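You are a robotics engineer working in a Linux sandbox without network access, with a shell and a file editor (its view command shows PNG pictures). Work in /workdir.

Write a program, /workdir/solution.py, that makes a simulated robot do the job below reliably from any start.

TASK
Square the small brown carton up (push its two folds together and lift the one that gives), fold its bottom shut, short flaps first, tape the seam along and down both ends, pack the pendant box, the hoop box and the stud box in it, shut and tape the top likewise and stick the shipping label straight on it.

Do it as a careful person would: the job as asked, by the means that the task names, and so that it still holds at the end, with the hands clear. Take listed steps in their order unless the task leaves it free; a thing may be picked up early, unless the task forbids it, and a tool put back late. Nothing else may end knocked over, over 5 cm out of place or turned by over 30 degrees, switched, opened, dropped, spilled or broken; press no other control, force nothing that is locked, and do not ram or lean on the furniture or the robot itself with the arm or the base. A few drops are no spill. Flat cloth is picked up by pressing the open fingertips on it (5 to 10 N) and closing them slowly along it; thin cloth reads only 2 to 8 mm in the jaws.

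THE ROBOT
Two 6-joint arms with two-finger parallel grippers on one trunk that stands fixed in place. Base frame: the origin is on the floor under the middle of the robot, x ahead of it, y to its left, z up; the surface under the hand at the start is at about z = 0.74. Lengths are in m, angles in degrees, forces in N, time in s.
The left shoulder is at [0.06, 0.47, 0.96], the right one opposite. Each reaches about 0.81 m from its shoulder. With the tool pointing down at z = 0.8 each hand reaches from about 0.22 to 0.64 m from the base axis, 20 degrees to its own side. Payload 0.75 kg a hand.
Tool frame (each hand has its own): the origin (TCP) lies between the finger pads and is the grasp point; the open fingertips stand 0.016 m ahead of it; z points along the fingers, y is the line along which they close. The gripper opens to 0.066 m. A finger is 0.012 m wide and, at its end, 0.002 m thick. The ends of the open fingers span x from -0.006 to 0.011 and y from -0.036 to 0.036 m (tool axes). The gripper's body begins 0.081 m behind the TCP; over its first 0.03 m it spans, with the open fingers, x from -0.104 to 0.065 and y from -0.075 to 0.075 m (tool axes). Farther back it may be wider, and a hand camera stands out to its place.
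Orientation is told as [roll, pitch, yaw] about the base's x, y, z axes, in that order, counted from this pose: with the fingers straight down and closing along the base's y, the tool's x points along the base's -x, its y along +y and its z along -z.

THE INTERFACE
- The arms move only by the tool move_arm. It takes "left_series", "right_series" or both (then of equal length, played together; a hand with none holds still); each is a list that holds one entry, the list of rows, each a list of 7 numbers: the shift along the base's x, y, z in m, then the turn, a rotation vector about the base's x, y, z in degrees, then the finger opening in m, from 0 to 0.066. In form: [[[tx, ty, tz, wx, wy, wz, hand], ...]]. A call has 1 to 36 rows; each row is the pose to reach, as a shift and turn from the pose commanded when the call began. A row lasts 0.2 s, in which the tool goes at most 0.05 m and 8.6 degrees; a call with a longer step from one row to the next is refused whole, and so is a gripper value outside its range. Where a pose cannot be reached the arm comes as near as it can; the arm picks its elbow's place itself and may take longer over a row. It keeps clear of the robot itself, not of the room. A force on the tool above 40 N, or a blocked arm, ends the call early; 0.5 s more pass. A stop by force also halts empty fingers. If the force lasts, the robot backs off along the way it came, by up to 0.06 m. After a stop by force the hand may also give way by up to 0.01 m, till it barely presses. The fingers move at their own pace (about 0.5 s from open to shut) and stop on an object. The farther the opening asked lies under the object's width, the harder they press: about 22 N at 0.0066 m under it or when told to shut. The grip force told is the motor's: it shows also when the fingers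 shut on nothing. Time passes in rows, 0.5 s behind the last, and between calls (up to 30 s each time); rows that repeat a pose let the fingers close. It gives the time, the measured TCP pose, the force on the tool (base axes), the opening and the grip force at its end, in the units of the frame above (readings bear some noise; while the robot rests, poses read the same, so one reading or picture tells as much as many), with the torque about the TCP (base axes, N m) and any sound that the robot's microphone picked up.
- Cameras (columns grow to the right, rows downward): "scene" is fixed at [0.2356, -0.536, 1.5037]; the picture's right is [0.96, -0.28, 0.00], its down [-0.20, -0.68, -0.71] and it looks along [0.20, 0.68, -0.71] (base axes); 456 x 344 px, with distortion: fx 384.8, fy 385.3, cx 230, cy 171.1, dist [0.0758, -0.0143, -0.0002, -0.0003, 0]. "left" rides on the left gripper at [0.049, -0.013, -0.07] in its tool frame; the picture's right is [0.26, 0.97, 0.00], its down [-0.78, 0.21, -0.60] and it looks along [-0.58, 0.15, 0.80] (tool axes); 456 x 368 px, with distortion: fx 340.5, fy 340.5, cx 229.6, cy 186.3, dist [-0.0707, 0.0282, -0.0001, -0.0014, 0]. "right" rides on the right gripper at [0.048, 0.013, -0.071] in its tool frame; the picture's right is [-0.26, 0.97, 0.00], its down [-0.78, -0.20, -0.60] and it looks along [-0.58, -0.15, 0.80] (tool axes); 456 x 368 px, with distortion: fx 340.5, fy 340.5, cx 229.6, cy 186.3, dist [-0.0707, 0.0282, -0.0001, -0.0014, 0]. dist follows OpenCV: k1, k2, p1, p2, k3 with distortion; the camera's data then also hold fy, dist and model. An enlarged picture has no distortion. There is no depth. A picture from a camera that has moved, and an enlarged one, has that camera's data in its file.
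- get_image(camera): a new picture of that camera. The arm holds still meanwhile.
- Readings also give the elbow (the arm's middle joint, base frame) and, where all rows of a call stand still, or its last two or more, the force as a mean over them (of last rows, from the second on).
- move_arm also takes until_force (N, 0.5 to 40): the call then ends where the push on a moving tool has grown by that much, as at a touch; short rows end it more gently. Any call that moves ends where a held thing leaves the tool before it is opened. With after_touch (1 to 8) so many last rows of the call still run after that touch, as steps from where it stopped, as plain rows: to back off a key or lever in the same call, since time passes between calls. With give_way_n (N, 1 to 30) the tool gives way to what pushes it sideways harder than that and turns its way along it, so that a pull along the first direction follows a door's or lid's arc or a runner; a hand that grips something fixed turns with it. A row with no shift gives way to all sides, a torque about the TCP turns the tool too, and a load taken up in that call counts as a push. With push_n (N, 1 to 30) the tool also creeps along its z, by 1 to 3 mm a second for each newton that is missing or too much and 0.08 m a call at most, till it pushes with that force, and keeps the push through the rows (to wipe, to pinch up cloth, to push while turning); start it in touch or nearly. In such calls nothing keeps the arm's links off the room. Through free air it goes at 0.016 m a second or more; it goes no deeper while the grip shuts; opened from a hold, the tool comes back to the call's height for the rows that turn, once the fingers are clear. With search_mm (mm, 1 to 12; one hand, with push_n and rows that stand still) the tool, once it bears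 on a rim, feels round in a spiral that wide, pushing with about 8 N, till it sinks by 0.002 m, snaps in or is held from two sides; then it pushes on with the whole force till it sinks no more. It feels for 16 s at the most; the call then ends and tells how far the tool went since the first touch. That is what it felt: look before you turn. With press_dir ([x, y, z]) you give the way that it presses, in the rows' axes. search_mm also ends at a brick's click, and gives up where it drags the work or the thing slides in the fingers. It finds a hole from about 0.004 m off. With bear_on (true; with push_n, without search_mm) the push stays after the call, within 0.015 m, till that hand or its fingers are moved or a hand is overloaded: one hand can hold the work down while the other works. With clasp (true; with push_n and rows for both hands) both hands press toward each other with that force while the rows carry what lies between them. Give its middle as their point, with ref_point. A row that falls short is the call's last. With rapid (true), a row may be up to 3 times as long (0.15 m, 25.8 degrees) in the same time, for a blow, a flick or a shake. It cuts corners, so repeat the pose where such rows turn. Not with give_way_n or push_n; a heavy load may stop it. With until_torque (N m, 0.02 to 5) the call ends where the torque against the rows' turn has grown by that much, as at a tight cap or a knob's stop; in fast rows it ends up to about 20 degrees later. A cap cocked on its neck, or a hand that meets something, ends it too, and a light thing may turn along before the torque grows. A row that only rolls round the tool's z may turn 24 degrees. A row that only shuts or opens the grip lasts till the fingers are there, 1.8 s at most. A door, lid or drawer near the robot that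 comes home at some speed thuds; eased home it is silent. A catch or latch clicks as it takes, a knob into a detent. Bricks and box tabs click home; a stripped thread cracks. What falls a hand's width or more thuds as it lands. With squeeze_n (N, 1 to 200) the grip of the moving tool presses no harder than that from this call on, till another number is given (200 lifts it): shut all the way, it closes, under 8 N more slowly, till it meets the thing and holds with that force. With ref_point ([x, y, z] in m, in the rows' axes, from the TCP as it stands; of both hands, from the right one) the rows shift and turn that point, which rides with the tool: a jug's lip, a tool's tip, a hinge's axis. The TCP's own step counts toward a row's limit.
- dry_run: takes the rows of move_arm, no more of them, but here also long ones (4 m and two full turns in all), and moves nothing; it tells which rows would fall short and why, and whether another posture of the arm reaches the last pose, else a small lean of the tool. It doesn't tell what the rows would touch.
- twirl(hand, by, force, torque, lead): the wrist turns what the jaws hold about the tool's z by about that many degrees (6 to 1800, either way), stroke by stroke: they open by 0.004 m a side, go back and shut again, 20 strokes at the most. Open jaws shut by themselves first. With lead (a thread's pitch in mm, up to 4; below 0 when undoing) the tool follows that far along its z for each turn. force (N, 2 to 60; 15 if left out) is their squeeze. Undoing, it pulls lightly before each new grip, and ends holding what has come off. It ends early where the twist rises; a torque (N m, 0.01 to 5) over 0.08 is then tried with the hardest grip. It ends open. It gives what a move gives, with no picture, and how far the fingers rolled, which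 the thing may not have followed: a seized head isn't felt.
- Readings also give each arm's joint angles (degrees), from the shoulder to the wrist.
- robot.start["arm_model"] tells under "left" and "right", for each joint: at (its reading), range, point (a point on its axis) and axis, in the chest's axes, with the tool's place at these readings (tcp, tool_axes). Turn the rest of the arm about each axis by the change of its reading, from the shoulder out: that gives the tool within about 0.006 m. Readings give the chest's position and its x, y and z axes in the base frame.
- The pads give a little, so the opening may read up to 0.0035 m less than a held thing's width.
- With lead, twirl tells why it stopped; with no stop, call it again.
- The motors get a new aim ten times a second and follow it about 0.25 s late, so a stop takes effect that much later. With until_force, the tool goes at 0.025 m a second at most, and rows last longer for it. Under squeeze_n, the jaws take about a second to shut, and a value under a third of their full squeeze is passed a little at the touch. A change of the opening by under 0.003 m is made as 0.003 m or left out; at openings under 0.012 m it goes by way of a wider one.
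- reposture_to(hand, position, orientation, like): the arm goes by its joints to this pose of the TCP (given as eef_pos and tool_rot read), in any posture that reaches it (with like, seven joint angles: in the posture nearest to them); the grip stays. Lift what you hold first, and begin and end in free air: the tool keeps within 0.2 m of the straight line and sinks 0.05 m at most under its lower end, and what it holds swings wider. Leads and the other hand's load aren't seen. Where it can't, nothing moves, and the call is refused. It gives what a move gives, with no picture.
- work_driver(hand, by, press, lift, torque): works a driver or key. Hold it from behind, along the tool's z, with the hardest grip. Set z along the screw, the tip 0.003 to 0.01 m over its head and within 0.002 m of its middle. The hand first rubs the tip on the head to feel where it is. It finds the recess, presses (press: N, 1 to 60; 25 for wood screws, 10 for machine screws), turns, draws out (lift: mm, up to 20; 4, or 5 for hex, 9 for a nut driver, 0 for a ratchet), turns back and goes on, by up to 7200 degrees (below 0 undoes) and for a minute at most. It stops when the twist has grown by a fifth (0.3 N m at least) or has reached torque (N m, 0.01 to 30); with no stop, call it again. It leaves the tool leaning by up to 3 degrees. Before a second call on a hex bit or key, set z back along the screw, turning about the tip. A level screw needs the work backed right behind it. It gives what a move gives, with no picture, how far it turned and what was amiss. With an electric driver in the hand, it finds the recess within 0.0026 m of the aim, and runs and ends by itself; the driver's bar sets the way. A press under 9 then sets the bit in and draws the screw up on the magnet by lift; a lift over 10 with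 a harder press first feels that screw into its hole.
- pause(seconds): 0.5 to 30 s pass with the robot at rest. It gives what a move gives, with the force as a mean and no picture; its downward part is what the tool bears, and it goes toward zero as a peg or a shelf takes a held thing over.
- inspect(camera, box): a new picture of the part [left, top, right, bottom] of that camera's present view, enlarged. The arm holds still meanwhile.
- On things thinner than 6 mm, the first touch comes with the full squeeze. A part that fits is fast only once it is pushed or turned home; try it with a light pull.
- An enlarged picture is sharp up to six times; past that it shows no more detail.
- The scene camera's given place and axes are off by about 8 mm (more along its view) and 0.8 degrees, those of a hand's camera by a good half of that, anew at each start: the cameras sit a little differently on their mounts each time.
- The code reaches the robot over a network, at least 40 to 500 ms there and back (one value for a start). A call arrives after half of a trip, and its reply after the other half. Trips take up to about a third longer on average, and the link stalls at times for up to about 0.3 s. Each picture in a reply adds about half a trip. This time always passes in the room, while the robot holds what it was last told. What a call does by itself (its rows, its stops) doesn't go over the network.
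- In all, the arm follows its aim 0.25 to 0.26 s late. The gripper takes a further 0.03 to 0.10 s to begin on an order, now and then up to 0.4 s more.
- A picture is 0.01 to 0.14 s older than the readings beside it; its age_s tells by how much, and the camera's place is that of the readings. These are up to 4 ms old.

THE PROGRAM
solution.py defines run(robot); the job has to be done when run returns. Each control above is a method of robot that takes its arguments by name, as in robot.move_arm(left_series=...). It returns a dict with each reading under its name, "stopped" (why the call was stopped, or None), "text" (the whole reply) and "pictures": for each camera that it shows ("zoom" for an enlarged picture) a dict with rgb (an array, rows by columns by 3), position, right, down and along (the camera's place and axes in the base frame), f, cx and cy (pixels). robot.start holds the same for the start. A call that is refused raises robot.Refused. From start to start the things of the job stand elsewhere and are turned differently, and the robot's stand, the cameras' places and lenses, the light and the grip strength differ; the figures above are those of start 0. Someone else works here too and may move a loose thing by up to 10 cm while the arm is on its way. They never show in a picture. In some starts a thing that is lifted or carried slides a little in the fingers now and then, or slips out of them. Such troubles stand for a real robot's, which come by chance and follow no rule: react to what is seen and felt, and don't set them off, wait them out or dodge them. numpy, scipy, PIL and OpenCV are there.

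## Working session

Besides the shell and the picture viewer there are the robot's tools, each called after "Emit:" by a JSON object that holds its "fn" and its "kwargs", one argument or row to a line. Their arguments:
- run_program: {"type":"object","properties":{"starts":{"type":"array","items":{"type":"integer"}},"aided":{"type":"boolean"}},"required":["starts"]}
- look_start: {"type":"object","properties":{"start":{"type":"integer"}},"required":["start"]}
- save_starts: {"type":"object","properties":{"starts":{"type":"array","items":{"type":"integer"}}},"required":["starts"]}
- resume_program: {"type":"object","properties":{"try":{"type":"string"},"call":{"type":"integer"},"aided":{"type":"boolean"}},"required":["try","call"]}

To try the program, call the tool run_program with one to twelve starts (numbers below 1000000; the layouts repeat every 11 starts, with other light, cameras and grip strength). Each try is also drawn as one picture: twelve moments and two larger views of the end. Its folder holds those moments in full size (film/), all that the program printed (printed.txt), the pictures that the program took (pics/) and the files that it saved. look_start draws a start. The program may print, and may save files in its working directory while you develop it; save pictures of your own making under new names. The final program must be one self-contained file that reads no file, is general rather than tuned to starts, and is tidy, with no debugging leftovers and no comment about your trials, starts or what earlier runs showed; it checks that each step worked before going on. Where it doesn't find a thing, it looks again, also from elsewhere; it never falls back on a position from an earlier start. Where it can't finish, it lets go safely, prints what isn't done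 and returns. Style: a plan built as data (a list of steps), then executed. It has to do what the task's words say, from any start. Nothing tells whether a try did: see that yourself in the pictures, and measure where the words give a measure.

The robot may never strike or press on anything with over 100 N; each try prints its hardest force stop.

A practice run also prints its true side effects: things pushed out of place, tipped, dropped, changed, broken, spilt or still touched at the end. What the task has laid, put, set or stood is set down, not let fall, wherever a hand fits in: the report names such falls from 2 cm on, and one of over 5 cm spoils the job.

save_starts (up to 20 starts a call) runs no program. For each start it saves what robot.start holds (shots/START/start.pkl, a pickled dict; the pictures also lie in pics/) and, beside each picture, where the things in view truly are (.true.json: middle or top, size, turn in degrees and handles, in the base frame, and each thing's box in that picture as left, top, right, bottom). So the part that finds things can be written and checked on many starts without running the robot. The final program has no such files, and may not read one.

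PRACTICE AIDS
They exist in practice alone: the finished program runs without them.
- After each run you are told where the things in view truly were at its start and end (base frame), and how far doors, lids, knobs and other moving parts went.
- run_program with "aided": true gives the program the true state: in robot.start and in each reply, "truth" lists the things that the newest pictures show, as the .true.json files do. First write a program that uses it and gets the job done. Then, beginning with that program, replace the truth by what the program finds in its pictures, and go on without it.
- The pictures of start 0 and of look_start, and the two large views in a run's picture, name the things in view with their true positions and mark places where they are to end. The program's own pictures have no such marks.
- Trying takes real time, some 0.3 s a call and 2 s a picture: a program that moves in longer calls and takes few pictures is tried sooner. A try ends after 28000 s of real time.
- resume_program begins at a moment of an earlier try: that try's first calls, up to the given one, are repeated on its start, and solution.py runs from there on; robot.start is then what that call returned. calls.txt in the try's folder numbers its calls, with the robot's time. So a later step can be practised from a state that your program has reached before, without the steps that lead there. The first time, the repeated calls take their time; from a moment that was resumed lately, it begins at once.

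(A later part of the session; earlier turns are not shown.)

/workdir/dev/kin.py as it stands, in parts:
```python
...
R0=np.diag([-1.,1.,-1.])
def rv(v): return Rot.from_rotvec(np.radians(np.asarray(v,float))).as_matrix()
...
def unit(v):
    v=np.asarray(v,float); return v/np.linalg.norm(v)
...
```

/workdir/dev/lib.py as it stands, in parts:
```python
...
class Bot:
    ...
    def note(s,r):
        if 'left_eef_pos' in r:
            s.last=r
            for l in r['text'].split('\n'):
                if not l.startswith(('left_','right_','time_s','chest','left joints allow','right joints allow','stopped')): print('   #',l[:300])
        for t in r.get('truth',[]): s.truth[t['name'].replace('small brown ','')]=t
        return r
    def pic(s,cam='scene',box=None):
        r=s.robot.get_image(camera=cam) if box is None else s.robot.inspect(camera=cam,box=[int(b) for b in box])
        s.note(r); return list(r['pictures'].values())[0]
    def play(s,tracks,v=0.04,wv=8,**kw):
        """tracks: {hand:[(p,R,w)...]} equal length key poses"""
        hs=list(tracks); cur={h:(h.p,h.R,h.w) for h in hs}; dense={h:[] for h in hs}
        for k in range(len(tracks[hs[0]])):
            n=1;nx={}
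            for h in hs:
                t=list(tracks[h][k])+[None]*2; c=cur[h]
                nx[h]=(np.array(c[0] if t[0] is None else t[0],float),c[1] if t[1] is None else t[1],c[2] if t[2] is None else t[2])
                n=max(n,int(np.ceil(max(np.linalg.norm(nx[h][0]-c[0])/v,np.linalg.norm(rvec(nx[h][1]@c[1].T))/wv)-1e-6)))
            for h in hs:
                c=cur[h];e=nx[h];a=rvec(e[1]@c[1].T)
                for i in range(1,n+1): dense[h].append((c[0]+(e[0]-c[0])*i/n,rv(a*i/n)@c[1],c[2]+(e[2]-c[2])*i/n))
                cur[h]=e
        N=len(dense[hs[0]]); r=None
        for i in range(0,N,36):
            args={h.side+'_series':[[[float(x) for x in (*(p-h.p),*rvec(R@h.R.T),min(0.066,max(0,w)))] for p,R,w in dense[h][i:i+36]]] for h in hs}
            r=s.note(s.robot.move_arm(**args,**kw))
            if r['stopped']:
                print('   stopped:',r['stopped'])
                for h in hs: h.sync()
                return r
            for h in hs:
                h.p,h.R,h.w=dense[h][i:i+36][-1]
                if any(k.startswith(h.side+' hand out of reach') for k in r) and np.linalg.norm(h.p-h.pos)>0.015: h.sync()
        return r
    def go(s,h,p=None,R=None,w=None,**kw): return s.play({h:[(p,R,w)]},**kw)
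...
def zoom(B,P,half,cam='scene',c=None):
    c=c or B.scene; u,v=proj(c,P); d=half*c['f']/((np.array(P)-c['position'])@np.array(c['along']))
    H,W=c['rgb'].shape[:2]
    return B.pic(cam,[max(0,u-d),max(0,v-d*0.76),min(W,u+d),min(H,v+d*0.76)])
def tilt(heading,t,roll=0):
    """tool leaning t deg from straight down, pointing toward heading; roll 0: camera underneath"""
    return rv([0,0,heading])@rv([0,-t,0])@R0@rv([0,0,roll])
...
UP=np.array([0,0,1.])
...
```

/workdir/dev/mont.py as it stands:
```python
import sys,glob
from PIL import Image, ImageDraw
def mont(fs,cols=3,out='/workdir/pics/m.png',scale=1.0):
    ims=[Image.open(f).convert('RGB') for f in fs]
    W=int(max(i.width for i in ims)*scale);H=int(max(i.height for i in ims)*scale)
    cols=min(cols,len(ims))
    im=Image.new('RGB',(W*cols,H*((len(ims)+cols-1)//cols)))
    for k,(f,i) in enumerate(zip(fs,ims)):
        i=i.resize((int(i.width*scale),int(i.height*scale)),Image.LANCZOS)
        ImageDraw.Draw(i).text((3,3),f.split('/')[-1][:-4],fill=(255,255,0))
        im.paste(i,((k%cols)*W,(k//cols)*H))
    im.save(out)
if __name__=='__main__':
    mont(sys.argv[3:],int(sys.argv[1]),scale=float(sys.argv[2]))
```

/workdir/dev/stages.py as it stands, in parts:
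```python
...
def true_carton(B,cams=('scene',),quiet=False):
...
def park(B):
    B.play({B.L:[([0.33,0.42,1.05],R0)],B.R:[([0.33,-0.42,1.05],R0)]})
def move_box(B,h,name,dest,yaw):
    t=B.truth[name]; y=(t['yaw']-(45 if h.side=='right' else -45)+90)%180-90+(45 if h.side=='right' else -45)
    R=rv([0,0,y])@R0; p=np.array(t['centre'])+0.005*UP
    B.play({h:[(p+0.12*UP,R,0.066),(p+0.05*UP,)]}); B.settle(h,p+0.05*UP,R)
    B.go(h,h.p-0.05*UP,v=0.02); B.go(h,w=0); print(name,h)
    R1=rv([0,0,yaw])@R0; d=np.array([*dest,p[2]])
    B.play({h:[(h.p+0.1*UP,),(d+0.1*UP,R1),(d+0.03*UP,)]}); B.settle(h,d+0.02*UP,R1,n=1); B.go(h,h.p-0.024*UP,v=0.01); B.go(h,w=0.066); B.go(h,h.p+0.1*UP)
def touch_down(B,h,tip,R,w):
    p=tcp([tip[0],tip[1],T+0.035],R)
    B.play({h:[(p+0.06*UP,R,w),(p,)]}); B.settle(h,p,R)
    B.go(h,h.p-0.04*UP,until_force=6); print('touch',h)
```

View /workdir/pics/m.png

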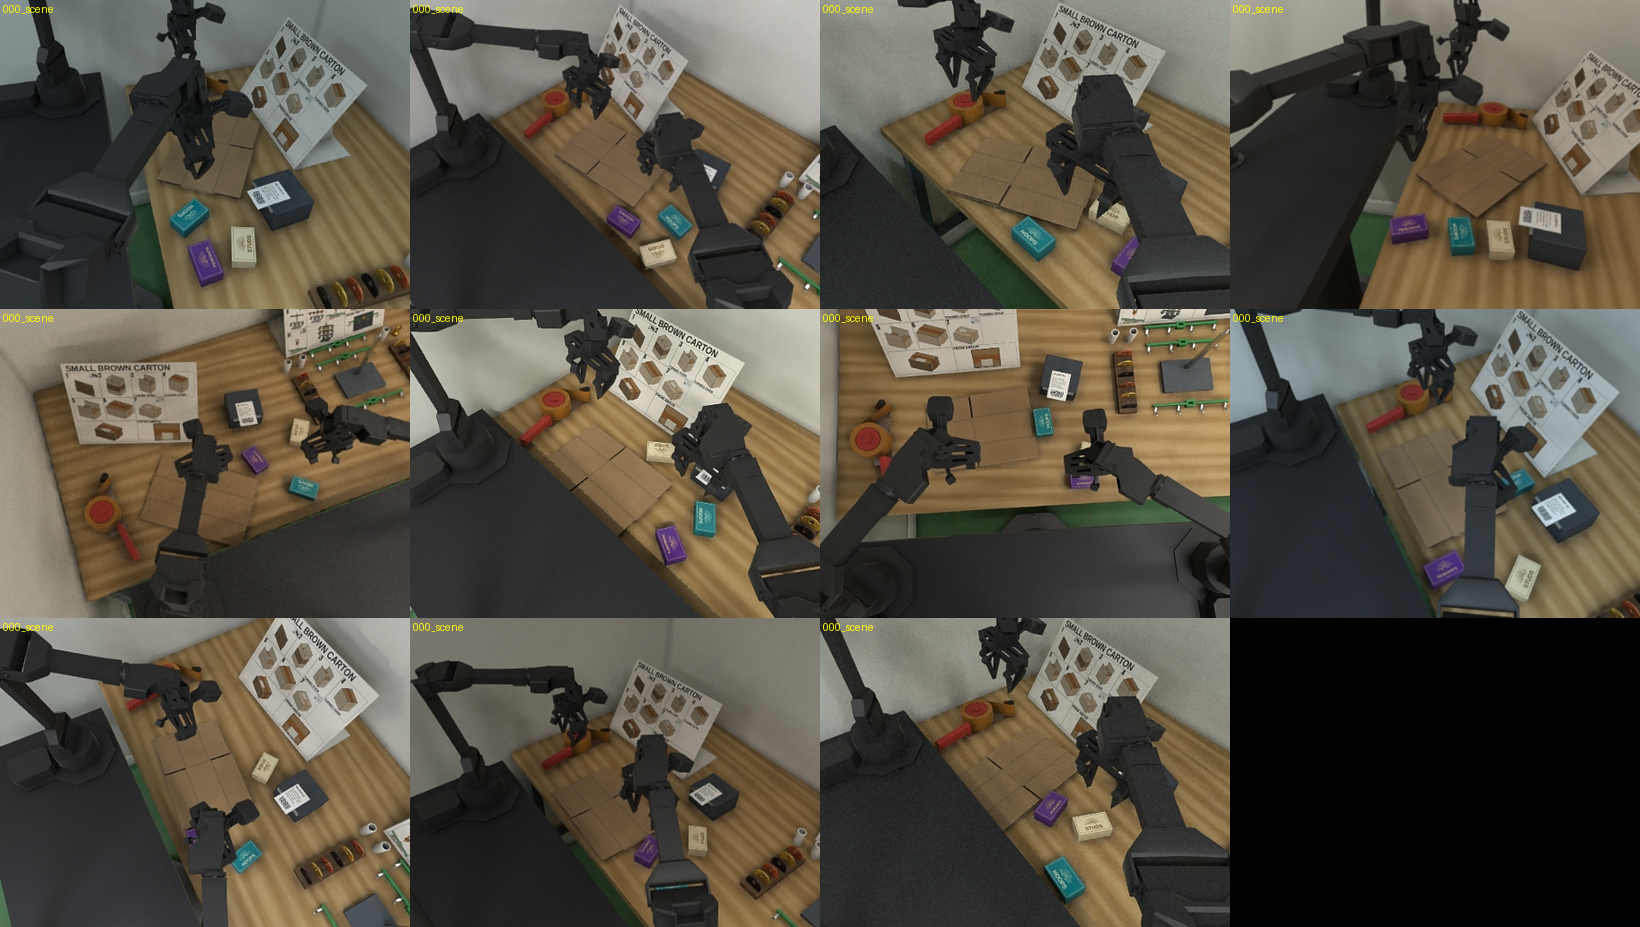

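```bash
cd /workdir; ls runs/006_start5; cat runs/006_start5/calls.txt | cut -c1-200 | head -60; grep -v "#" runs/006_start5/printed.txt | cut -c1-220 | head -70
```

```text
calls.txt
film
film.png
pics
printed.txt
solution.py
1 3.6 s move_arm
2 4.6 s move_arm
3 5.9 s move_arm
4 6.9 s move_arm
5 8.0 s move_arm
6 10.2 s move_arm
7 11.2 s move_arm
8 13.6 s move_arm
9 14.7 s move_arm
10 15.7 s move_arm
11 16.1 s get_image
12 17.3 s move_arm
13 18.3 s move_arm
14 19.4 s move_arm
15 20.4 s move_arm
16 21.4 s move_arm
17 22.5 s move_arm
18 22.8 s get_image
19 24.4 s move_arm
20 25.8 s move_arm
21 26.2 s get_image
22 27.8 s move_arm
23 29.3 s move_arm
24 29.7 s get_image
25 31.3 s move_arm
26 32.8 s move_arm
27 33.1 s get_image
28 34.7 s move_arm
29 36.2 s move_arm
30 36.5 s get_image
31 38.2 s move_arm
32 41.2 s move_arm
33 41.5 s get_image
34 44.3 s move_arm
35 45.7 s move_arm
36 46.1 s get_image
37 48.6 s move_arm
38 49.8 s move_arm
39 50.1 s get_image
40 53.3 s move_arm
41 53.7 s get_image
42 56.7 s move_arm
43 57.0 s get_image
44 59.6 s move_arm
45 59.9 s get_image
46 81.0 s pause
47 81.3 s get_image
   stopped: stopped in row 1 (left hand): the force on the tool changed by as much as was asked; the commanded pose now lies on the row's line, as far along as the tool got
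l [0.3172 0.4044 0.7602] dp [0. 0. 0.] dR [0. 0. 0.] F [ 0.9  0.2 -0.1] w 0.0508
l [0.3162 0.4049 0.7603] dp [-1.   0.5 -2.9] dR [ 0.2  0.3 -0.3] F [ 0.8 -0.6 -5.4] w 0.0508
   stopped: stopped in row 1 (right hand): the force on the tool changed by as much as was asked; the commanded pose now lies on the row's line, as far along as the tool got
r [ 0.3204 -0.      0.7639] dp [0. 0. 0.] dR [0. 0. 0.] F [-0.9 -1.9 -0.4] w 0.0504
r [ 0.3202 -0.0004  0.7639] dp [-0.2 -0.4 -3. ] dR [-0.2  0.1  0.1] F [ 1.7  3.2 -2.5] w 0.0504
l [0.3176 0.3874 0.7604] dp [ 0.4  3.  -2.8] dR [ 0.4 -0.3 -0.7] F [2.1 3.4 6. ] w 0.0511
  t 15.7 bBf:0 btf:0 bw:178 fBf:0 ftf:0 lBf:0 ltf:0 lw:2 rtf:-0 | None ([0.28, 0.275, 0.818], -90.0)
l [0.3176 0.3874 0.7603] dp [ 0.4  3.  -2.9] dR [ 0.4 -0.3 -0.6] F [0.5 4.1 3.5] w 0.0511 r [0.3215 0.0008 0.7663] dp [ 1.1 -4.2 -0.6] dR [-0.3  0.2 -0.4] F [-3.8 -5.8  0.2] w 0.0504
l [0.3176 0.3874 0.7603] dp [ 0.4  3.  -2.9] dR [ 0.4 -0.3 -0.5] F [1.5 3.4 3.8] w 0.0511 r [0.3227 0.0061 0.7698] dp [ 2.3 -3.9  2.9] dR [ 0.1 -0.1 -0.4] F [-5.5 -7.7  2.8] w 0.0504
l [0.3175 0.3874 0.7603] dp [ 0.3  3.  -2.9] dR [ 0.4 -0.3 -0.5] F [0.8 2.6 3.5] w 0.0511 r [0.3222 0.0113 0.769 ] dp [ 1.8 -3.7  2.1] dR [ 0.  -0.  -0.4] F [-4.7 -8.6  1.6] w 0.0504
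l [0.3175 0.3874 0.7603] dp [ 0.3  3.  -2.9] dR [ 0.4 -0.3 -0.5] F [1.4 3.7 3.5] w 0.0511 r [0.3221 0.0161 0.7685] dp [ 1.7 -3.9  1.6] dR [ 0.  -0.  -0.4] F [-4.2 -8.9  2.6] w 0.0504
l [0.3175 0.3875 0.7603] dp [ 0.3  3.1 -2.9] dR [ 0.4 -0.2 -0.5] F [1.3 2.7 3.5] w 0.0511 r [0.3229 0.0202 0.768 ] dp [ 2.5 -4.8  1.1] dR [-0.1 -0.  -0.5] F [-4.6 -9.1  3.5] w 0.0504
l [0.3177 0.3875 0.7603] dp [ 0.5  3.1 -2.9] dR [ 0.4 -0.2 -0.3] F [0.6 2.4 3.9] w 0.0508 r [0.3244 0.0217 0.7657] dp [ 4.  -8.3 -1.2] dR [-0.7  0.2 -0.4] F [ -5.8 -13.    3.6] w 0.0504
  t 22.5 bBf:0 btf:0 bw:178 fBf:0 ftf:0 lBf:0 ltf:0 lw:2 rtf:-0 | None ([0.28, 0.279, 0.818], -92.0)
10 [1.  5.8 5.1] r [0.3251 0.0234 0.7756] dp [  4.7 -11.9 -17.3] dR [-2.4  0.7 -0.5] F [ 6.   3.7 -5.3] w 0.0504
20 [-0.4  8.4  7. ] r [0.3296 0.0271 0.7985] dp [  9.2 -14.9 -19.7] dR [-2.6  0.6 -0.4] F [ 6.7  0.1 -2.9] w 0.05
  t 25.8 bBf:0 btf:0 bw:178 fBf:0 ftf:0 lBf:0 ltf:0 lw:2 rBf:-0 rtf:-0 | None ([0.282, 0.291, 0.828], -91.0)
30 [-1.  10.7  6.7] r [0.3338 0.0311 0.816 ] dp [ 13.4 -22.  -25.9] dR [-3.6  0.7 -0.8] F [ -2.1 -13.5  -4. ] w 0.05
40 [-1.2 11.1  6.6] r [0.3349 0.0552 0.85  ] dp [ 14.5 -12.9 -13.3] dR [-2.1  0.4 -1.1] F [ -3.1 -14.6   1.4] w 0.0504
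  t 29.3 bBf:0 btf:0 bw:141 fBf:0 ftf:0 lBf:0 ltf:0 lw:39 rBf:-0 rtf:-0 | None ([0.284, 0.285, 0.818], -91.0)
50 [-0.2  8.6  4.9] r [0.3334 0.0778 0.8757] dp [13.  -8.8 -6.1] dR [-1.1  0.1 -1.4] F [-2.2 -8.9  2.2] w 0.0504
60 [-0.2  5.1  2. ] r [0.3283 0.1048 0.8962] dp [ 7.9 -3.2 -0.6] dR [-0.4  0.1 -1. ] F [-4.  -9.1  2.3] w 0.0504
  t 32.8 btf:0 bw:114 fBf:0 ftf:0 lBf:0 ltf:0 lw:66 rBf:-0 rtf:-0 rw:66 | ([0.321, 0.279, 0.742], -92.0, 0) None
70 [-0.7  2.8  1.8] r [0.3278 0.128  0.905 ] dp [ 7.4 -3.7 -2.9] dR [-0.5  0.2 -1.2] F [ -5.4 -11.2   2.1] w 0.0504
80 [-1.9 17.8  2.5] r [0.3397 0.1422 0.9061] dp [ 19.3 -14.8  -8.5] dR [-1.9 -0.3 -1. ] F [-10.2 -29.2   6.4] w 0.0508
  t 36.2 btf:0 bw:101 fBf:0 ftf:0 lBf:0 ltf:0 lw:79 rBf:-0 rtf:-0 rw:79 | ([0.328, 0.288, 0.742], -91.0, 0) None
   stopped: stopped in row 3 (right hand): the force on the tool passed its limit at 40 N (the readings are from after the stop); the commanded pose is now the measured one
90 [-0.4  0.2  0.5] r [0.3707 0.147  0.9056] dp [0. 0. 0.] dR [0. 0. 0.] F [9.  7.6 0.7] w 0.05
   stopped: stopped in row 9 (right hand): the force on the tool passed its limit at 40 N (the readings are from after the stop); the commanded pose is now the measured one
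100 [1.3 1.8 1. ] r [0.3809 0.1729 0.9054] dp [0. 0. 0.] dR [0. 0. 0.] F [ 5.9  8.  -0.9] w 0.0504
  t 41.2 btf:0 bw:102 fBf:0 ftf:0 lBf:0 ltf:0 lw:78 rBf:-0 rtf:-0 rw:78 | ([0.351, 0.323, 0.742], -83.0, 0) None
110 [-4.1 22.4  0.3] r [0.4026 0.1949 0.9055] dp [ 82.2 -39.4  -2.4] dR [-1.5 -1.7 -6.2] F [ -5.2 -34.8   7.1] w 0.0493
   stopped: stopped in row 3 (right hand): the arm was blocked (hand on something outside); the commanded pose is now the measured one
120 [-0.2 -0.8  1.1] r [0.416  0.2016 0.909 ] dp [0. 0. 0.] dR [0. 0. 0.] F [ 9.3 10.8 -1.8] w 0.0504
  t 45.7 bBf:0 btf:0 bw:116 ftf:0 lBf:0 ltf:0 lw:64 rBf:-0 rtf:-0 | ([0.372, 0.346, 0.742], -69.0, 0) ([0.335, 0.332, 0.818], -69.0)
130 [-0.2  1.3 -0.1] r [0.4024 0.2253 0.916 ] dp [ 82.  -54.1  34.2] dR [-1.3 -1.6 -7.1] F [ -2.2 -11.6  10. ] w 0.0508
140 [-0.7  2.2  0.2] r [0.4023 0.2258 0.9161] dp [ 81.9 -72.1  52.8] dR [-4.5 -1.6 -7.1] F [ 2.4 -6.8  9.1] w 0.0511
  t 49.8 bBf:0 btf:0 bw:100 lBf:0 ltf:0 lw:80 rBf:-0 rtf:-0 rw:80 | ([0.372, 0.347, 0.742], -69.0, 0) ([0.335, 0.333, 0.818], -69.0)
  t 53.3 bBf:1 btf:0 bw:148 fBf:0 ftf:0 lBf:0 ltf:0 lw:32 rBf:-0 rtf:-0 | None ([0.324, 0.338, 0.818], -75.0)
  t 56.7 bBf:1 btf:0 bw:148 fBf:0 ftf:0 lBf:0 ltf:0 lw:32 rBf:-0 rtf:-0 | None ([0.324, 0.338, 0.818], -75.0)
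  t 59.6 bBf:1 btf:0 bw:148 fBf:0 ftf:0 lBf:0 ltf:0 lw:32 rBf:-0 rtf:-0 | None ([0.324, 0.338, 0.818], -75.0)
  t 59.6 bBf:1 btf:0 bw:148 fBf:0 ftf:0 lBf:0 ltf:0 lw:32 rBf:-0 rtf:-0 | None ([0.324, 0.338, 0.818], -75.0)
```

```bash
cd /workdir; sed -i "s/'right joints allow','stopped'))/'right joints allow','stopped','stops so far','taken'))/" dev/lib.py
sed -i "s/print('   stopped:',r\['stopped'\])/print('   stopped:',r['stopped'][:90])/" dev/lib.py
cat >> dev/stages.py <<'E'
def Rz(a): return rv([0,0,a])
def yaw_of(u): return np.degrees(np.arctan2(u[1],u[0]))
def wrap(a): return (a+180)%360-180
def slide_blank(B,goal,gyaw):
    L=B.L
    for k in range(3):
        o,Rc,phi=true_carton(B); u=Rc[:,0]; c=o-0.075*u; yaw=yaw_of(u)   # front wall's centre
        d=np.r_[np.array(goal)-c[:2],0]; a=wrap(gyaw-yaw)
        if np.linalg.norm(d)<0.015 and abs(a)<5: break
        R=Rz(yaw)@R0; at=c+0.02*u
        touch_down(B,L,at,R,0.066)
        B.go(L,L.p-0.004*UP); B.go(L,L.p+d+(Rz(a)@u-u)*0.02+0.006*unit(d),Rz(a)@L.R,v=0.015,wv=3); print(L)
        B.go(L,L.pos+0.03*UP); B.go(L,L.p+[0,0.15,0.15])
    return c,yaw
E
cat > solution.py <<'E'
import sys,time; sys.path.insert(0,'/workdir/dev')
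from stages import *
def run(robot):
    B=Bot(robot); L,R=B.L,B.R; B.scene=robot.start['pictures']['scene']
    move_box(B,R,'pendant box',[0.29,-0.56],0)
    move_box(B,R,'stud box',[0.29,-0.47],0)
    park(B)
    c,yaw=slide_blank(B,[0.35,0.12],-90)
    u=Rz(yaw)[:,0]
    RL=tilt(yaw,47); RR=tilt(yaw+180,45,90)
    touch_down(B,L,c-0.125*u,RL,0.06); B.go(L,L.p+0.02*u+0.001*UP); print(L)
    touch_down(B,R,c+0.27*u,RR,0.010); B.go(R,R.p+0.002*UP)
    B.go(R,R.p-0.05*u,until_force=12); print(L,R)
    true_carton(B); zoom(B,c+0.25*u,0.06)
    p0=R.p.copy(); 
    for a in range(10,81,10):
        g=min(0.025,0.01+a*0.0005)
        B.go(R,p0+0.15*(np.cos(np.radians(a))-1)*u+0.15*np.sin(np.radians(a))*UP+(g-0.01)*(RR[:,2]*0.5-0.7*u),w=g,v=0.01); print(a,L.force,R)
        true_carton(B)
E
```

```text
(no output)
```

Emit:
{"fn": "run_program", "kwargs": {
  "starts": [7],
  "aided": true
}}

```text
start 7: the program ran to its end; ended at 85 s after 66 calls; force stops 0; side effects: none; picture: runs/014_start7/film.png
truly, at the start (base frame, m): pendant box middle [0.26, -0.044, 0.757], turned 0.0 degrees; small brown carton inside top [0.33, 0.275, 0.818], turned -90.0 degrees; hoop box middle [0.549, 0.082, 0.757], turned -180.0 degrees; stud box middle [0.413, -0.146, 0.757], turned 34.0 degrees; shipping label middle [0.563, -0.05, 0.815], turned -90.0 degrees; small brown carton right wall middle [0.37, 0.1, 0.744], turned to 2.0 degrees (shut 90.0, open 0.0); small brown carton left wall middle [0.37, 0.3, 0.748], turned to 2.0 degrees (shut 90.0, open 0.0); small brown carton back wall middle [0.37, 0.125, 0.751], turned to 178.0 degrees (shut 90.0, open 0.0); small brown carton right bottom flap middle [0.29, 0.1, 0.744], turned to -0.0 degrees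 (shut 90.0, open 0.0); small brown carton left top flap middle [0.45, 0.3, 0.748], turned to 0.0 degrees (shut 90.0, open 0.0); small brown carton front top flap middle [0.454, 0.275, 0.742], turned to 0.0 degrees (shut 90.0, open 0.0); small brown carton back bottom flap middle [0.286, 0.125, 0.751], turned to 0.0 degrees (shut 90.0, open 0.0); small brown carton right top flap middle [0.45, 0.1, 0.744], turned to -0.0 degrees (shut 90.0, open 0.0); small brown carton left bottom flap middle [0.29, 0.3, 0.748], turned to 0.0 degrees (shut 90.0, open 0.0); small brown carton back top flap middle [0.454, 0.125, 0.751], turned to 0.0 degrees (shut 90.0, open 0.0); small brown carton front bottom flap middle [0.286, 0.275, 0.742], turned to 0.0 degrees (shut 90.0, open 0.0)
truly, at the end (base frame, m): small brown carton inside top [0.316, 0.133, 0.818], turned -87.0 degrees; hoop box middle [0.549, 0.082, 0.757], turned -180.0 degrees; shipping label middle [0.563, -0.05, 0.815], turned -90.0 degrees; small brown carton left wall middle [0.354, 0.16, 0.748], turned to 2.0 degrees (shut 90.0, open 0.0); small brown carton left top flap middle [0.433, 0.165, 0.748], turned to 0.0 degrees (shut 90.0, open 0.0); small brown carton left bottom flap middle [0.274, 0.155, 0.748], turned to 0.0 degrees (shut 90.0, open 0.0); small brown carton front top flap middle [0.439, 0.14, 0.742], turned to 0.1 degrees (shut 90.0, open 0.0); small brown carton back wall middle [0.364, -0.015, 0.751], turned to 178.0 degrees (shut 90.0, open 0.0); small brown carton front bottom flap middle [0.271, 0.13, 0.742], turned to 0.1 degrees (shut 90.0, open 0.0); small brown carton right wall middle [0.366, -0.04, 0.744], turned to 2.0 degrees (shut 90.0, open 0.0); small brown carton back bottom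 flap middle [0.28, -0.02, 0.751], turned to 0.0 degrees (shut 90.0, open 0.0); small brown carton right bottom flap middle [0.286, -0.044, 0.744], turned to 0.0 degrees (shut 90.0, open 0.0); small brown carton back top flap middle [0.448, -0.01, 0.751], turned to 0.0 degrees (shut 90.0, open 0.0); small brown carton right top flap middle [0.445, -0.035, 0.744], turned to -0.0 degrees (shut 90.0, open 0.0); red tape gun middle [0.404, 0.504, 0.769], turned 10.0 degrees; label feeder middle [0.601, -0.05, 0.777], turned -90.0 degrees
truly, parts that move: small brown carton right wall turns from 90 (shut) to 0 (open) degrees: 2 at the start, 2 to 2 on the way, 2 at the end; small brown carton left wall turns from 90 (shut) to 0 (open) degrees: 2 at the start, 2 to 2 on the way, 2 at the end; small brown carton back wall turns from 90 (shut) to 0 (open) degrees: 178 at the start, 178 to 178 on the way, 178 at the end; small brown carton right bottom flap turns from 90 (shut) to 0 (open) degrees: -0 at the start, -0 to -0 on the way, 0 at the end; small brown carton left top flap turns from 90 (shut) to 0 (open) degrees: 0 at the start, 0 to 0 on the way, 0 at the end; small brown carton front top flap turns from 90 (shut) to 0 (open) degrees: 0 at the start, 0 to 0.1 on the way, 0.1 at the end; small brown carton back bottom flap turns from 90 (shut) to 0 (open) degrees: 0 at the start, 0 to 0 on the way, 0 at the end; small brown carton right top flap turns from 90 (shut) to 0 (open) degrees: -0 at the start, -0 to -0 on the way, -0 at the end
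 1 (right hand): the force on the tool changed by as much as was asked; the 
touch r [ 0.3678 -0.1661  0.7625] dp [0. 0. 0.] dR [0. 0. 0.] F [ 2.7 -1.3  0.3] w 0.0088
   stopped: stopped in row 2 (right hand): the force on the tool changed by as much as was asked; the 
l [0.3504 0.2339 0.7645] dp [2.8 0.1 1.3] dR [ 0.2 -0.1  0.6] F [-0.3  1.6  1.8] w 0.0587 r [ 0.3713 -0.1335  0.7644] dp [0. 0. 0.] dR [0. 0. 0.] F [ 4.6  1.5 -0.1] w 0.0092
  t72.6 carton [0.359 0.06  0.746] u [ 0.07 -1.   -0.01] v [1.   0.07 0.  ] phi 2.0 bB:0 bt:0 fB:0 ft:0 lB:0 lt:0 rt:-0
10 [-1.   1.5  1.2] r [ 0.368  -0.1294  0.7822] dp [-2.9 -3.4 -6.5] dR [0.2 0.5 0.1] F [ 5.4  2.8 -6.8] w 0.015
  t74.3 carton [0.36  0.06  0.746] u [ 0.06 -1.    0.  ] v [1.   0.06 0.  ] phi 2.0 bB:0 bt:0 fB:0 ft:0 lB:0 lt:0 rB:0 rt:-0
20 [-0.5  0.1  1. ] r [ 0.3616 -0.1188  0.8026] dp [-8.7 -4.9 -9.6] dR [-0.7  1.3  0.4] F [-0.7 -1.8 -4.6] w 0.0203
  t75.8 carton [0.36  0.06  0.746] u [ 0.06 -1.    0.  ] v [1.   0.06 0.  ] phi 2.0 bB:0 bt:0 fB:0 ft:0 lB:0 lt:0 rB:0 rt:-0
30 [-0.5  0.2  0.9] r [ 0.3627 -0.1046  0.8229] dp [ -6.7  -6.9 -11.2] dR [-0.5  1.2  0.5] F [-1.4 -1.1 -4.8] w 0.0253
  t77.3 carton [0.36  0.06  0.746] u [ 0.06 -1.    0.  ] v [1.   0.06 0.  ] phi 2.0 bB:0 bt:0 fB:0 ft:0 lB:0 lt:0 rB:0 rt:-0
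40 [ 0.6 -0.1  0.5] r [ 0.3626 -0.0904  0.8425] dp [ -6.   -7.7 -13. ] dR [-0.6  1.2  0.5] F [-0.9 -1.7 -5.8] w 0.0253
  t78.8 carton [0.36  0.06  0.746] u [ 0.06 -1.    0.  ] v [1.   0.06 0.  ] phi 2.0 bB:0 bt:0 fB:0 ft:0 lB:0 lt:0 rB:0 rt:-0
50 [-0.3  0.2  0.1] r [ 0.3617 -0.0701  0.8601] dp [ -5.9  -5.9 -13.9] dR [-0.7  1.2  0.6] F [-1.1 -2.  -3.8] w 0.0253
  t80.3 carton [0.36  0.06  0.746] u [ 0.06 -1.    0.  ] v [1.   0.06 0.  ] phi 2.0 bB:0 bt:0 fB:0 ft:0 lB:0 lt:0 rB:0 rt:-0
60 [ 0.3  0.2 -0.5] r [ 0.3614 -0.0495  0.8763] dp [ -5.   -6.7 -12.7] dR [-0.5  0.9  0.6] F [-1.2 -3.1 -3.7] w 0.0253
  t81.8 carton [0.36  0.06  0.746] u [ 0.06 -1.    0.  ] v [1.   0.06 0.  ] phi 2.0 bB:0 bt:0 fB:0 ft:0 lB:0 lt:0 rB:0 rt:-0
70 [-1.1  0.   1. ] r [ 0.3605 -0.0254  0.8971] dp [-4.7 -6.2 -3. ] dR [-0.1  0.4  0.5] F [-5.5 -7.1 -0.4] w 0.0253
  t83.3 carton [0.36  0.06  0.746] u [ 0.06 -1.    0.  ] v [1.   0.06 0.  ] phi 2.0 bB:0 bt:0 fB:0 ft:0 lB:0 lt:0 rB:0 rt:-0
80 [-0.3  0.3  0. ] r [ 0.3599 -0.0008  0.9023] dp [-3.9 -6.9 -4.5] dR [-0.1  0.3  0.6] F [-6.5 -7.9  0.7] w 0.0253
  t84.8 carton [0.36  0.06  0.746] u [ 0.06 -1.    0.  ] v [1.   0.06 0.  ] phi 2.0 bB:0 bt:0 fB:0 ft:0 lB:0 lt:0 rB:0 rt:-0
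```

```bash
cd /workdir; head -32 runs/014_start7/printed.txt | cut -c1-200; python3 dev/mont.py 2 1.3 $(ls runs/014_start7/pics/*zoom*.png) $(ls runs/014_start7/pics/*scene.png | sed -n '5p'); tail -25 runs/014_start7/calls.txt | tr '\n' ';'
```

```text
pendant box r [ 0.2613 -0.0428  0.7674] dp [-3.4 -1.2  9.3] dR [ 0.7 -0.7  0.3] F [2.3 5.6 6.1] w 0.056
stud box r [ 0.4142 -0.145   0.7649] dp [-2.5 -3.1 11.1] dR [1.2 0.3 0. ] F [-1.6 -1.7  5.4] w 0.0553
  t32.9 carton [0.37  0.2   0.746] u [-0. -1.  0.] v [ 1. -0. -0.] phi 2.0 bB:0 fB:0 ft:0 lB:0 lt:0
   stopped: stopped in row 1 (left hand): the force on the tool changed by as much as was asked; the c
touch l [0.3706 0.2536 0.7671] dp [0. 0. 0.] dR [0. 0. 0.] F [0.1 1.2 2.1] w 0.066
l [0.3554 0.0985 0.7655] dp [5.5 5.8 2.4] dR [ 0.5 -0.5  0.1] F [-3.   7.5  4.4] w 0.066
  t46.0 carton [0.357 0.062 0.746] u [ 0.1  -0.99  0.  ] v [ 0.99  0.1  -0.  ] phi 2.0 bB:0 bt:0 fB:0 ft:0 lB:0 lt:0 rt:-0
   stopped: stopped in row 1 (left hand): the force on the tool changed by as much as was asked; the c
touch l [0.3503 0.1174 0.7654] dp [0. 0. 0.] dR [0. 0. 0.] F [ 0.3 -0.7 -0.7] w 0.066
l [0.3523 0.0984 0.765 ] dp [2.8 3.7 3.6] dR [-0.1 -0.   1. ] F [-5.1  6.9  3.5] w 0.066
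  t56.1 carton [0.357 0.041 0.746] u [ 0.05 -1.    0.  ] v [ 1.    0.05 -0.  ] phi 2.0 bB:0 bt:0 fB:0 ft:0 lB:0 lt:0 rt:-0
   stopped: stopped in row 1 (left hand): the force on the tool changed by as much as was asked; the c
touch l [0.3465 0.2538 0.7622] dp [0. 0. 0.] dR [0. 0. 0.] F [-2.1  1.4  0.2] w 0.059
l [0.347  0.233  0.7637] dp [-0.6 -0.8  0.5] dR [ 0.4  0.2 -0.1] F [-2.5  2.4 -0.6] w 0.059
   stopped: stopped in row 1 (right hand): the force on the tool changed by as much as was asked; the 
touch r [ 0.3678 -0.1661  0.7625] dp [0. 0. 0.] dR [0. 0. 0.] F [ 2.7 -1.3  0.3] w 0.0088
   stopped: stopped in row 2 (right hand): the force on the tool changed by as much as was asked; the 
l [0.3504 0.2339 0.7645] dp [2.8 0.1 1.3] dR [ 0.2 -0.1  0.6] F [-0.3  1.6  1.8] w 0.0587 r [ 0.3713 -0.1335  0.7644] dp [0. 0. 0.] dR [0. 0. 0.] F [ 4.6  1.5 -0.1] w 0.0092
  t72.6 carton [0.359 0.06  0.746] u [ 0.07 -1.   -0.01] v [1.   0.07 0.  ] phi 2.0 bB:0 bt:0 fB:0 ft:0 lB:0 lt:0 rt:-0
10 [-1.   1.5  1.2] r [ 0.368  -0.1294  0.7822] dp [-2.9 -3.4 -6.5] dR [0.2 0.5 0.1] F [ 5.4  2.8 -6.8] w 0.015
  t74.3 carton [0.36  0.06  0.746] u [ 0.06 -1.    0.  ] v [1.   0.06 0.  ] phi 2.0 bB:0 bt:0 fB:0 ft:0 lB:0 lt:0 rB:0 rt:-0
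20 [-0.5  0.1  1. ] r [ 0.3616 -0.1188  0.8026] dp [-8.7 -4.9 -9.6] dR [-0.7  1.3  0.4] F [-0.7 -1.8 -4.6] w 0.0203
  t75.8 carton [0.36  0.06  0.746] u [ 0.06 -1.    0.  ] v [1.   0.06 0.  ] phi 2.0 bB:0 bt:0 fB:0 ft:0 lB:0 lt:0 rB:0 rt:-0
30 [-0.5  0.2  0.9] r [ 0.3627 -0.1046  0.8229] dp [ -6.7  -6.9 -11.2] dR [-0.5  1.2  0.5] F [-1.4 -1.1 -4.8] w 0.0253
  t77.3 carton [0.36  0.06  0.746] u [ 0.06 -1.    0.  ] v [1.   0.06 0.  ] phi 2.0 bB:0 bt:0 fB:0 ft:0 lB:0 lt:0 rB:0 rt:-0
40 [ 0.6 -0.1  0.5] r [ 0.3626 -0.0904  0.8425] dp [ -6.   -7.7 -13. ] dR [-0.6  1.2  0.5] F [-0.9 -1.7 -5.8] w 0.0253
  t78.8 carton [0.36  0.06  0.746] u [ 0.06 -1.    0.  ] v [1.   0.06 0.  ] phi 2.0 bB:0 bt:0 fB:0 ft:0 lB:0 lt:0 rB:0 rt:-0
50 [-0.3  0.2  0.1] r [ 0.3617 -0.0701  0.8601] dp [ -5.9  -5.9 -13.9] dR [-0.7  1.2  0.6] F [-1.1 -2.  -3.8] w 0.0253
  t80.3 carton [0.36  0.06  0.746] u [ 0.06 -1.    0.  ] v [1.   0.06 0.  ] phi 2.0 bB:0 bt:0 fB:0 ft:0 lB:0 lt:0 rB:0 rt:-0
60 [ 0.3  0.2 -0.5] r [ 0.3614 -0.0495  0.8763] dp [ -5.   -6.7 -12.7] dR [-0.5  0.9  0.6] F [-1.2 -3.1 -3.7] w 0.0253
  t81.8 carton [0.36  0.06  0.746] u [ 0.06 -1.    0.  ] v [1.   0.06 0.  ] phi 2.0 bB:0 bt:0 fB:0 ft:0 lB:0 lt:0 rB:0 rt:-0
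70 [-1.1  0.   1. ] r [ 0.3605 -0.0254  0.8971] dp [-4.7 -6.2 -3. ] dR [-0.1  0.4  0.5] F [-5.5 -7.1 -0.4] w 0.0253
42 62.5 s move_arm;43 63.3 s move_arm;44 66.2 s move_arm;45 67.0 s move_arm;46 69.1 s move_arm;47 70.0 s move_arm;48 72.6 s move_arm;49 72.8 s get_image;50 73.0 s inspect;51 74.3 s move_arm;52 74.5 s get_image;53 75.8 s move_arm;54 76.0 s get_image;55 77.3 s move_arm;56 77.5 s get_image;57 78.8 s move_arm;58 79.0 s get_image;59 80.3 s move_arm;60 80.5 s get_image;61 81.8 s move_arm;62 82.0 s get_image;63 83.3 s move_arm;64 83.5 s get_image;65 84.8 s move_arm;66 85.0 s get_image;
```

View /workdir/pics/m.png

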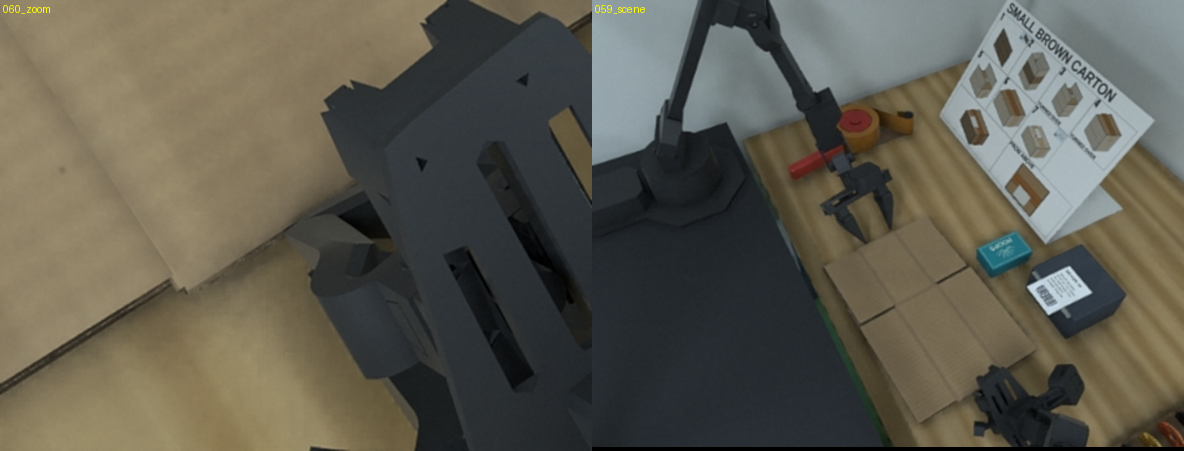

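```bash
cd /workdir; cat > solution.py <<'E'
import sys,time; sys.path.insert(0,'/workdir/dev')
from stages import *
def run(robot):
    B=Bot(robot); L,R=B.L,B.R; B.scene=B.pic('scene')
    o,Rc,phi=true_carton(B); u=Rc[:,0]; c=o-0.075*u; RR=R.R; R.w=0.01
    B.go(R,R.p-0.001*UP,w=0.014); print(R)
    B.go(R,R.p-0.03*u,v=0.01); print(L,R); true_carton(B); B.pic('right')
    B.go(R,R.p-0.03*u,until_force=10); print(L,R)
    true_carton(B); zoom(B,c+0.25*u,0.06); B.pic('right')
    p0=R.p.copy(); 
    for a in range(10,81,10):
        g=min(0.025,0.014+a*0.0004)
        B.go(R,p0+0.15*(np.cos(np.radians(a))-1)*u+0.15*np.sin(np.radians(a))*UP+(g-0.014)*(RR[:,2]*0.5-0.7*u)-0.008*u+0.005*UP,w=g,v=0.01); print(a,L.force,R)
        if true_carton(B)[2]<3 and a>=30: break
E
```

```text
(no output)
```

Emit:
{"fn": "resume_program", "kwargs": {
  "try": "014_start7",
  "call": 46,
  "aided": true
}}

```text
start 7: the program ran to its end; ended at 79 s after 16 calls; force stops 0; side effects: none; picture: runs/015_start7/film.png
truly, at the start (base frame, m): pendant box middle [0.26, -0.044, 0.757], turned 0.0 degrees; small brown carton inside top [0.33, 0.275, 0.818], turned -90.0 degrees; hoop box middle [0.549, 0.082, 0.757], turned -180.0 degrees; stud box middle [0.413, -0.146, 0.757], turned 34.0 degrees; shipping label middle [0.563, -0.05, 0.815], turned -90.0 degrees; small brown carton right wall middle [0.37, 0.1, 0.744], turned to 2.0 degrees (shut 90.0, open 0.0); small brown carton left wall middle [0.37, 0.3, 0.748], turned to 2.0 degrees (shut 90.0, open 0.0); small brown carton back wall middle [0.37, 0.125, 0.751], turned to 178.0 degrees (shut 90.0, open 0.0); small brown carton right bottom flap middle [0.29, 0.1, 0.744], turned to -0.0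 degrees (shut 90.0, open 0.0); small brown carton left top flap middle [0.45, 0.3, 0.748], turned to 0.0 degrees (shut 90.0, open 0.0); small brown carton front top flap middle [0.454, 0.275, 0.742], turned to 0.0 degrees (shut 90.0, open 0.0); small brown carton back bottom flap middle [0.286, 0.125, 0.751], turned to 0.0 degrees (shut 90.0, open 0.0); small brown carton right top flap middle [0.45, 0.1, 0.744], turned to -0.0 degrees (shut 90.0, open 0.0); small brown carton left bottom flap middle [0.29, 0.3, 0.748], turned to 0.0 degrees (shut 90.0, open 0.0); small brown carton back top flap middle [0.454, 0.125, 0.751], turned to 0.0 degrees (shut 90.0, open 0.0); small brown carton front bottom flap middle [0.286, 0.275, 0.742], turned to 0.0 degrees (shut 90.0, open 0.0)
truly, at the end (base frame, m): small brown carton inside top [0.311, 0.122, 0.818], turned -86.0 degrees; hoop box middle [0.549, 0.082, 0.757], turned -180.0 degrees; shipping label middle [0.563, -0.05, 0.815], turned -90.0 degrees; small brown carton right wall middle [0.362, -0.051, 0.744], turned to 2.0 degrees (shut 90.0, open 0.0); small brown carton left wall middle [0.349, 0.149, 0.748], turned to 2.0 degrees (shut 90.0, open 0.0); small brown carton back wall middle [0.36, -0.026, 0.751], turned to 178.0 degrees (shut 90.0, open 0.0); small brown carton left top flap middle [0.429, 0.154, 0.748], turned to 0.0 degrees (shut 90.0, open 0.0); small brown carton right bottom flap middle [0.282, -0.056, 0.744], turned to 0.0 degrees (shut 90.0, open 0.0); small brown carton left bottom flap middle [0.27, 0.144, 0.748], turned to 0.0 degrees (shut 90.0, open 0.0); small brown carton back bottom flap middle [0.277, -0.031, 0.751], turned to 0.0 degrees (shut 90.0, open 0.0); small brown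 carton back top flap middle [0.444, -0.02, 0.751], turned to 0.0 degrees (shut 90.0, open 0.0); small brown carton front top flap middle [0.435, 0.129, 0.742], turned to 0.1 degrees (shut 90.0, open 0.0); small brown carton front bottom flap middle [0.267, 0.119, 0.742], turned to 0.1 degrees (shut 90.0, open 0.0); label feeder middle [0.601, -0.05, 0.777], turned -90.0 degrees; black fan pendant middle [0.505, -0.315, 0.77], turned -90.0 degrees; red tape gun middle [0.404, 0.504, 0.769], turned 10.0 degrees
truly, parts that move: small brown carton right wall turns from 90 (shut) to 0 (open) degrees: 2 at the start, 2 to 2 on the way, 2 at the end; small brown carton left wall turns from 90 (shut) to 0 (open) degrees: 2 at the start, 2 to 2 on the way, 2 at the end; small brown carton back wall turns from 90 (shut) to 0 (open) degrees: 178 at the start, 178 to 178 on the way, 178 at the end; small brown carton right bottom flap turns from 90 (shut) to 0 (open) degrees: -0 at the start, -0 to -0 on the way, 0 at the end; small brown carton left top flap turns from 90 (shut) to 0 (open) degrees: 0 at the start, 0 to 0 on the way, 0 at the end; small brown carton front top flap turns from 90 (shut) to 0 (open) degrees: 0 at the start, 0 to 0.1 on the way, 0.1 at the end; small brown carton back bottom flap turns from 90 (shut) to 0 (open) degrees: 0 at the start, 0 to 0 on the way, 0 at the end; small brown carton right top flap turns from 90 (shut) to 0 (open) degrees: -0 at the start, -0 to -0 on the way, -0 at the end
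  t69.1 carton [0.357 0.041 0.746] u [ 0.05 -1.    0.  ] v [ 1.    0.05 -0.  ] phi 2.0 bB:0 bt:0 fB:0 ft:0 lB:0 lt:0 rt:-0
r [ 0.3677 -0.1646  0.7641] dp [0.  1.5 2.5] dR [ 0.1  0.3 -0.2] F [-1.8 -0.2  1.9] w 0.013
l [0.3494 0.2322 0.7647] dp [0. 0. 0.] dR [0. 0. 0.] F [0.3 0.6 0.6] w 0.059 r [ 0.3761 -0.1483  0.7643] dp [ 10.  -12.2   2.7] dR [-0.5 -0.  -1.6] F [ -4.  -21.9  22. ] w 0.0135
  t72.2 carton [0.356 0.047 0.746] u [ 0.07 -1.    0.  ] v [ 1.    0.07 -0.  ] phi 2.0 bB:0 bt:0 fB:0 ft:0 lB:0 lt:0 rt:-0
   stopped: stopped in row 1 (right hand): the force on the tool changed by as much as was asked; the 
l [0.3493 0.2322 0.7647] dp [-0.1  0.   0. ] dR [0. 0. 0.] F [0.2 0.4 0. ] w 0.059 r [ 0.3753 -0.1447  0.7643] dp [0. 0. 0.] dR [0. 0. 0.] F [0.6 0.6 0.8] w 0.0135
  t73.5 carton [0.356 0.049 0.746] u [ 0.06 -1.   -0.  ] v [ 1.    0.06 -0.  ] phi 2.0 bB:0 bt:0 fB:0 ft:0 lB:0 lt:0 rt:-0
10 [0.  0.5 0.9] r [ 0.3716 -0.1346  0.7848] dp [-2.9 -4.4 -9.1] dR [-0.7  1.1 -0.1] F [-0.9 -1.3 -5.2] w 0.0165
  t75.6 carton [0.356 0.049 0.746] u [ 0.06 -1.    0.  ] v [ 1.    0.06 -0.  ] phi 2.0 bB:0 bt:0 fB:0 ft:0 lB:0 lt:0 rB:0 rt:-0
20 [ 0.3 -0.4  0.5] r [ 0.3711 -0.1242  0.809 ] dp [-2.8 -5.  -8.8] dR [-0.8  1.2 -0.3] F [-1.7 -0.5 -6.3] w 0.0208
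  t77.1 carton [0.356 0.049 0.746] u [ 0.06 -1.    0.  ] v [ 1.    0.06 -0.  ] phi 2.0 bB:0 bt:0 fB:0 ft:0 lB:0 lt:0 rB:0 rt:-0
30 [1.1 0.2 0. ] r [ 0.3722 -0.1092  0.8292] dp [ -1.   -4.2 -11.2] dR [-0.6  1.  -0.3] F [-0.9 -2.1 -5.2] w 0.0238
  t78.6 carton [0.356 0.049 0.746] u [ 0.06 -1.    0.  ] v [ 1.    0.06 -0.  ] phi 2.0 bB:0 bt:0 fB:0 ft:0 lB:0 lt:0 rB:0 rt:-0
```

```bash
cd /workdir; python3 dev/mont.py 3 1.2 $(ls runs/015_start7/pics/*right*.png | tail -2) $(ls runs/015_start7/pics/*zoom*.png)
```

```text
(no output)
```

View /workdir/pics/m.png

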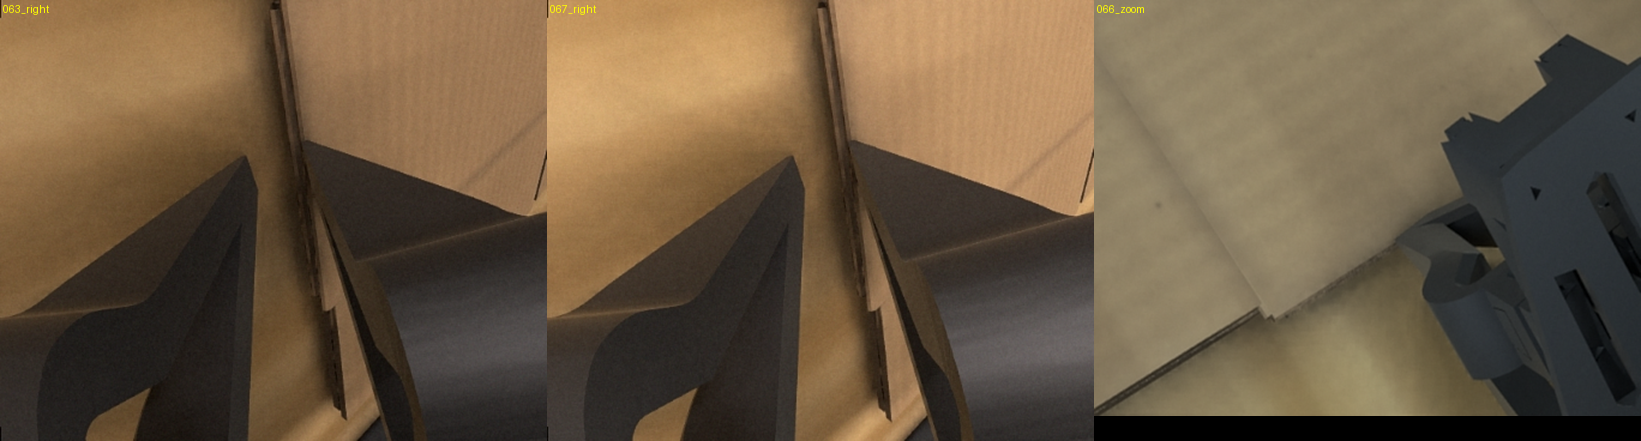

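```bash
cd /workdir
cat > solution.py <<'E'
import sys,time; sys.path.insert(0,'/workdir/dev')
from stages import *
def run(robot):
    B=Bot(robot); L,R=B.L,B.R; B.scene=B.pic('scene')
    o,Rc,phi=true_carton(B); u=Rc[:,0]; c=o-0.075*u; RR=R.R; R.w=0.01
    B.go(R,R.p+0.02*UP,w=0.026); B.go(R,R.p-0.012*u)
    B.go(R,R.p-0.03*UP,until_force=6); print(R)
    B.go(L,L.p+0.002*UP); B.go(L,L.p+0.06*u,until_force=7); print(L,R)
    true_carton(B); B.pic('right')
    p0=R.p.copy(); 
    for a in range(10,81,10):
        B.go(R,p0+0.15*(np.cos(np.radians(a))-1)*u+0.15*np.sin(np.radians(a))*UP-0.012*u+0.005*UP,v=0.01); print(a,L.force,R)
        if a in(20,60): B.pic('right')
        if true_carton(B)[2]<3 and a>=40: break
E
```

```text
(no output)
```

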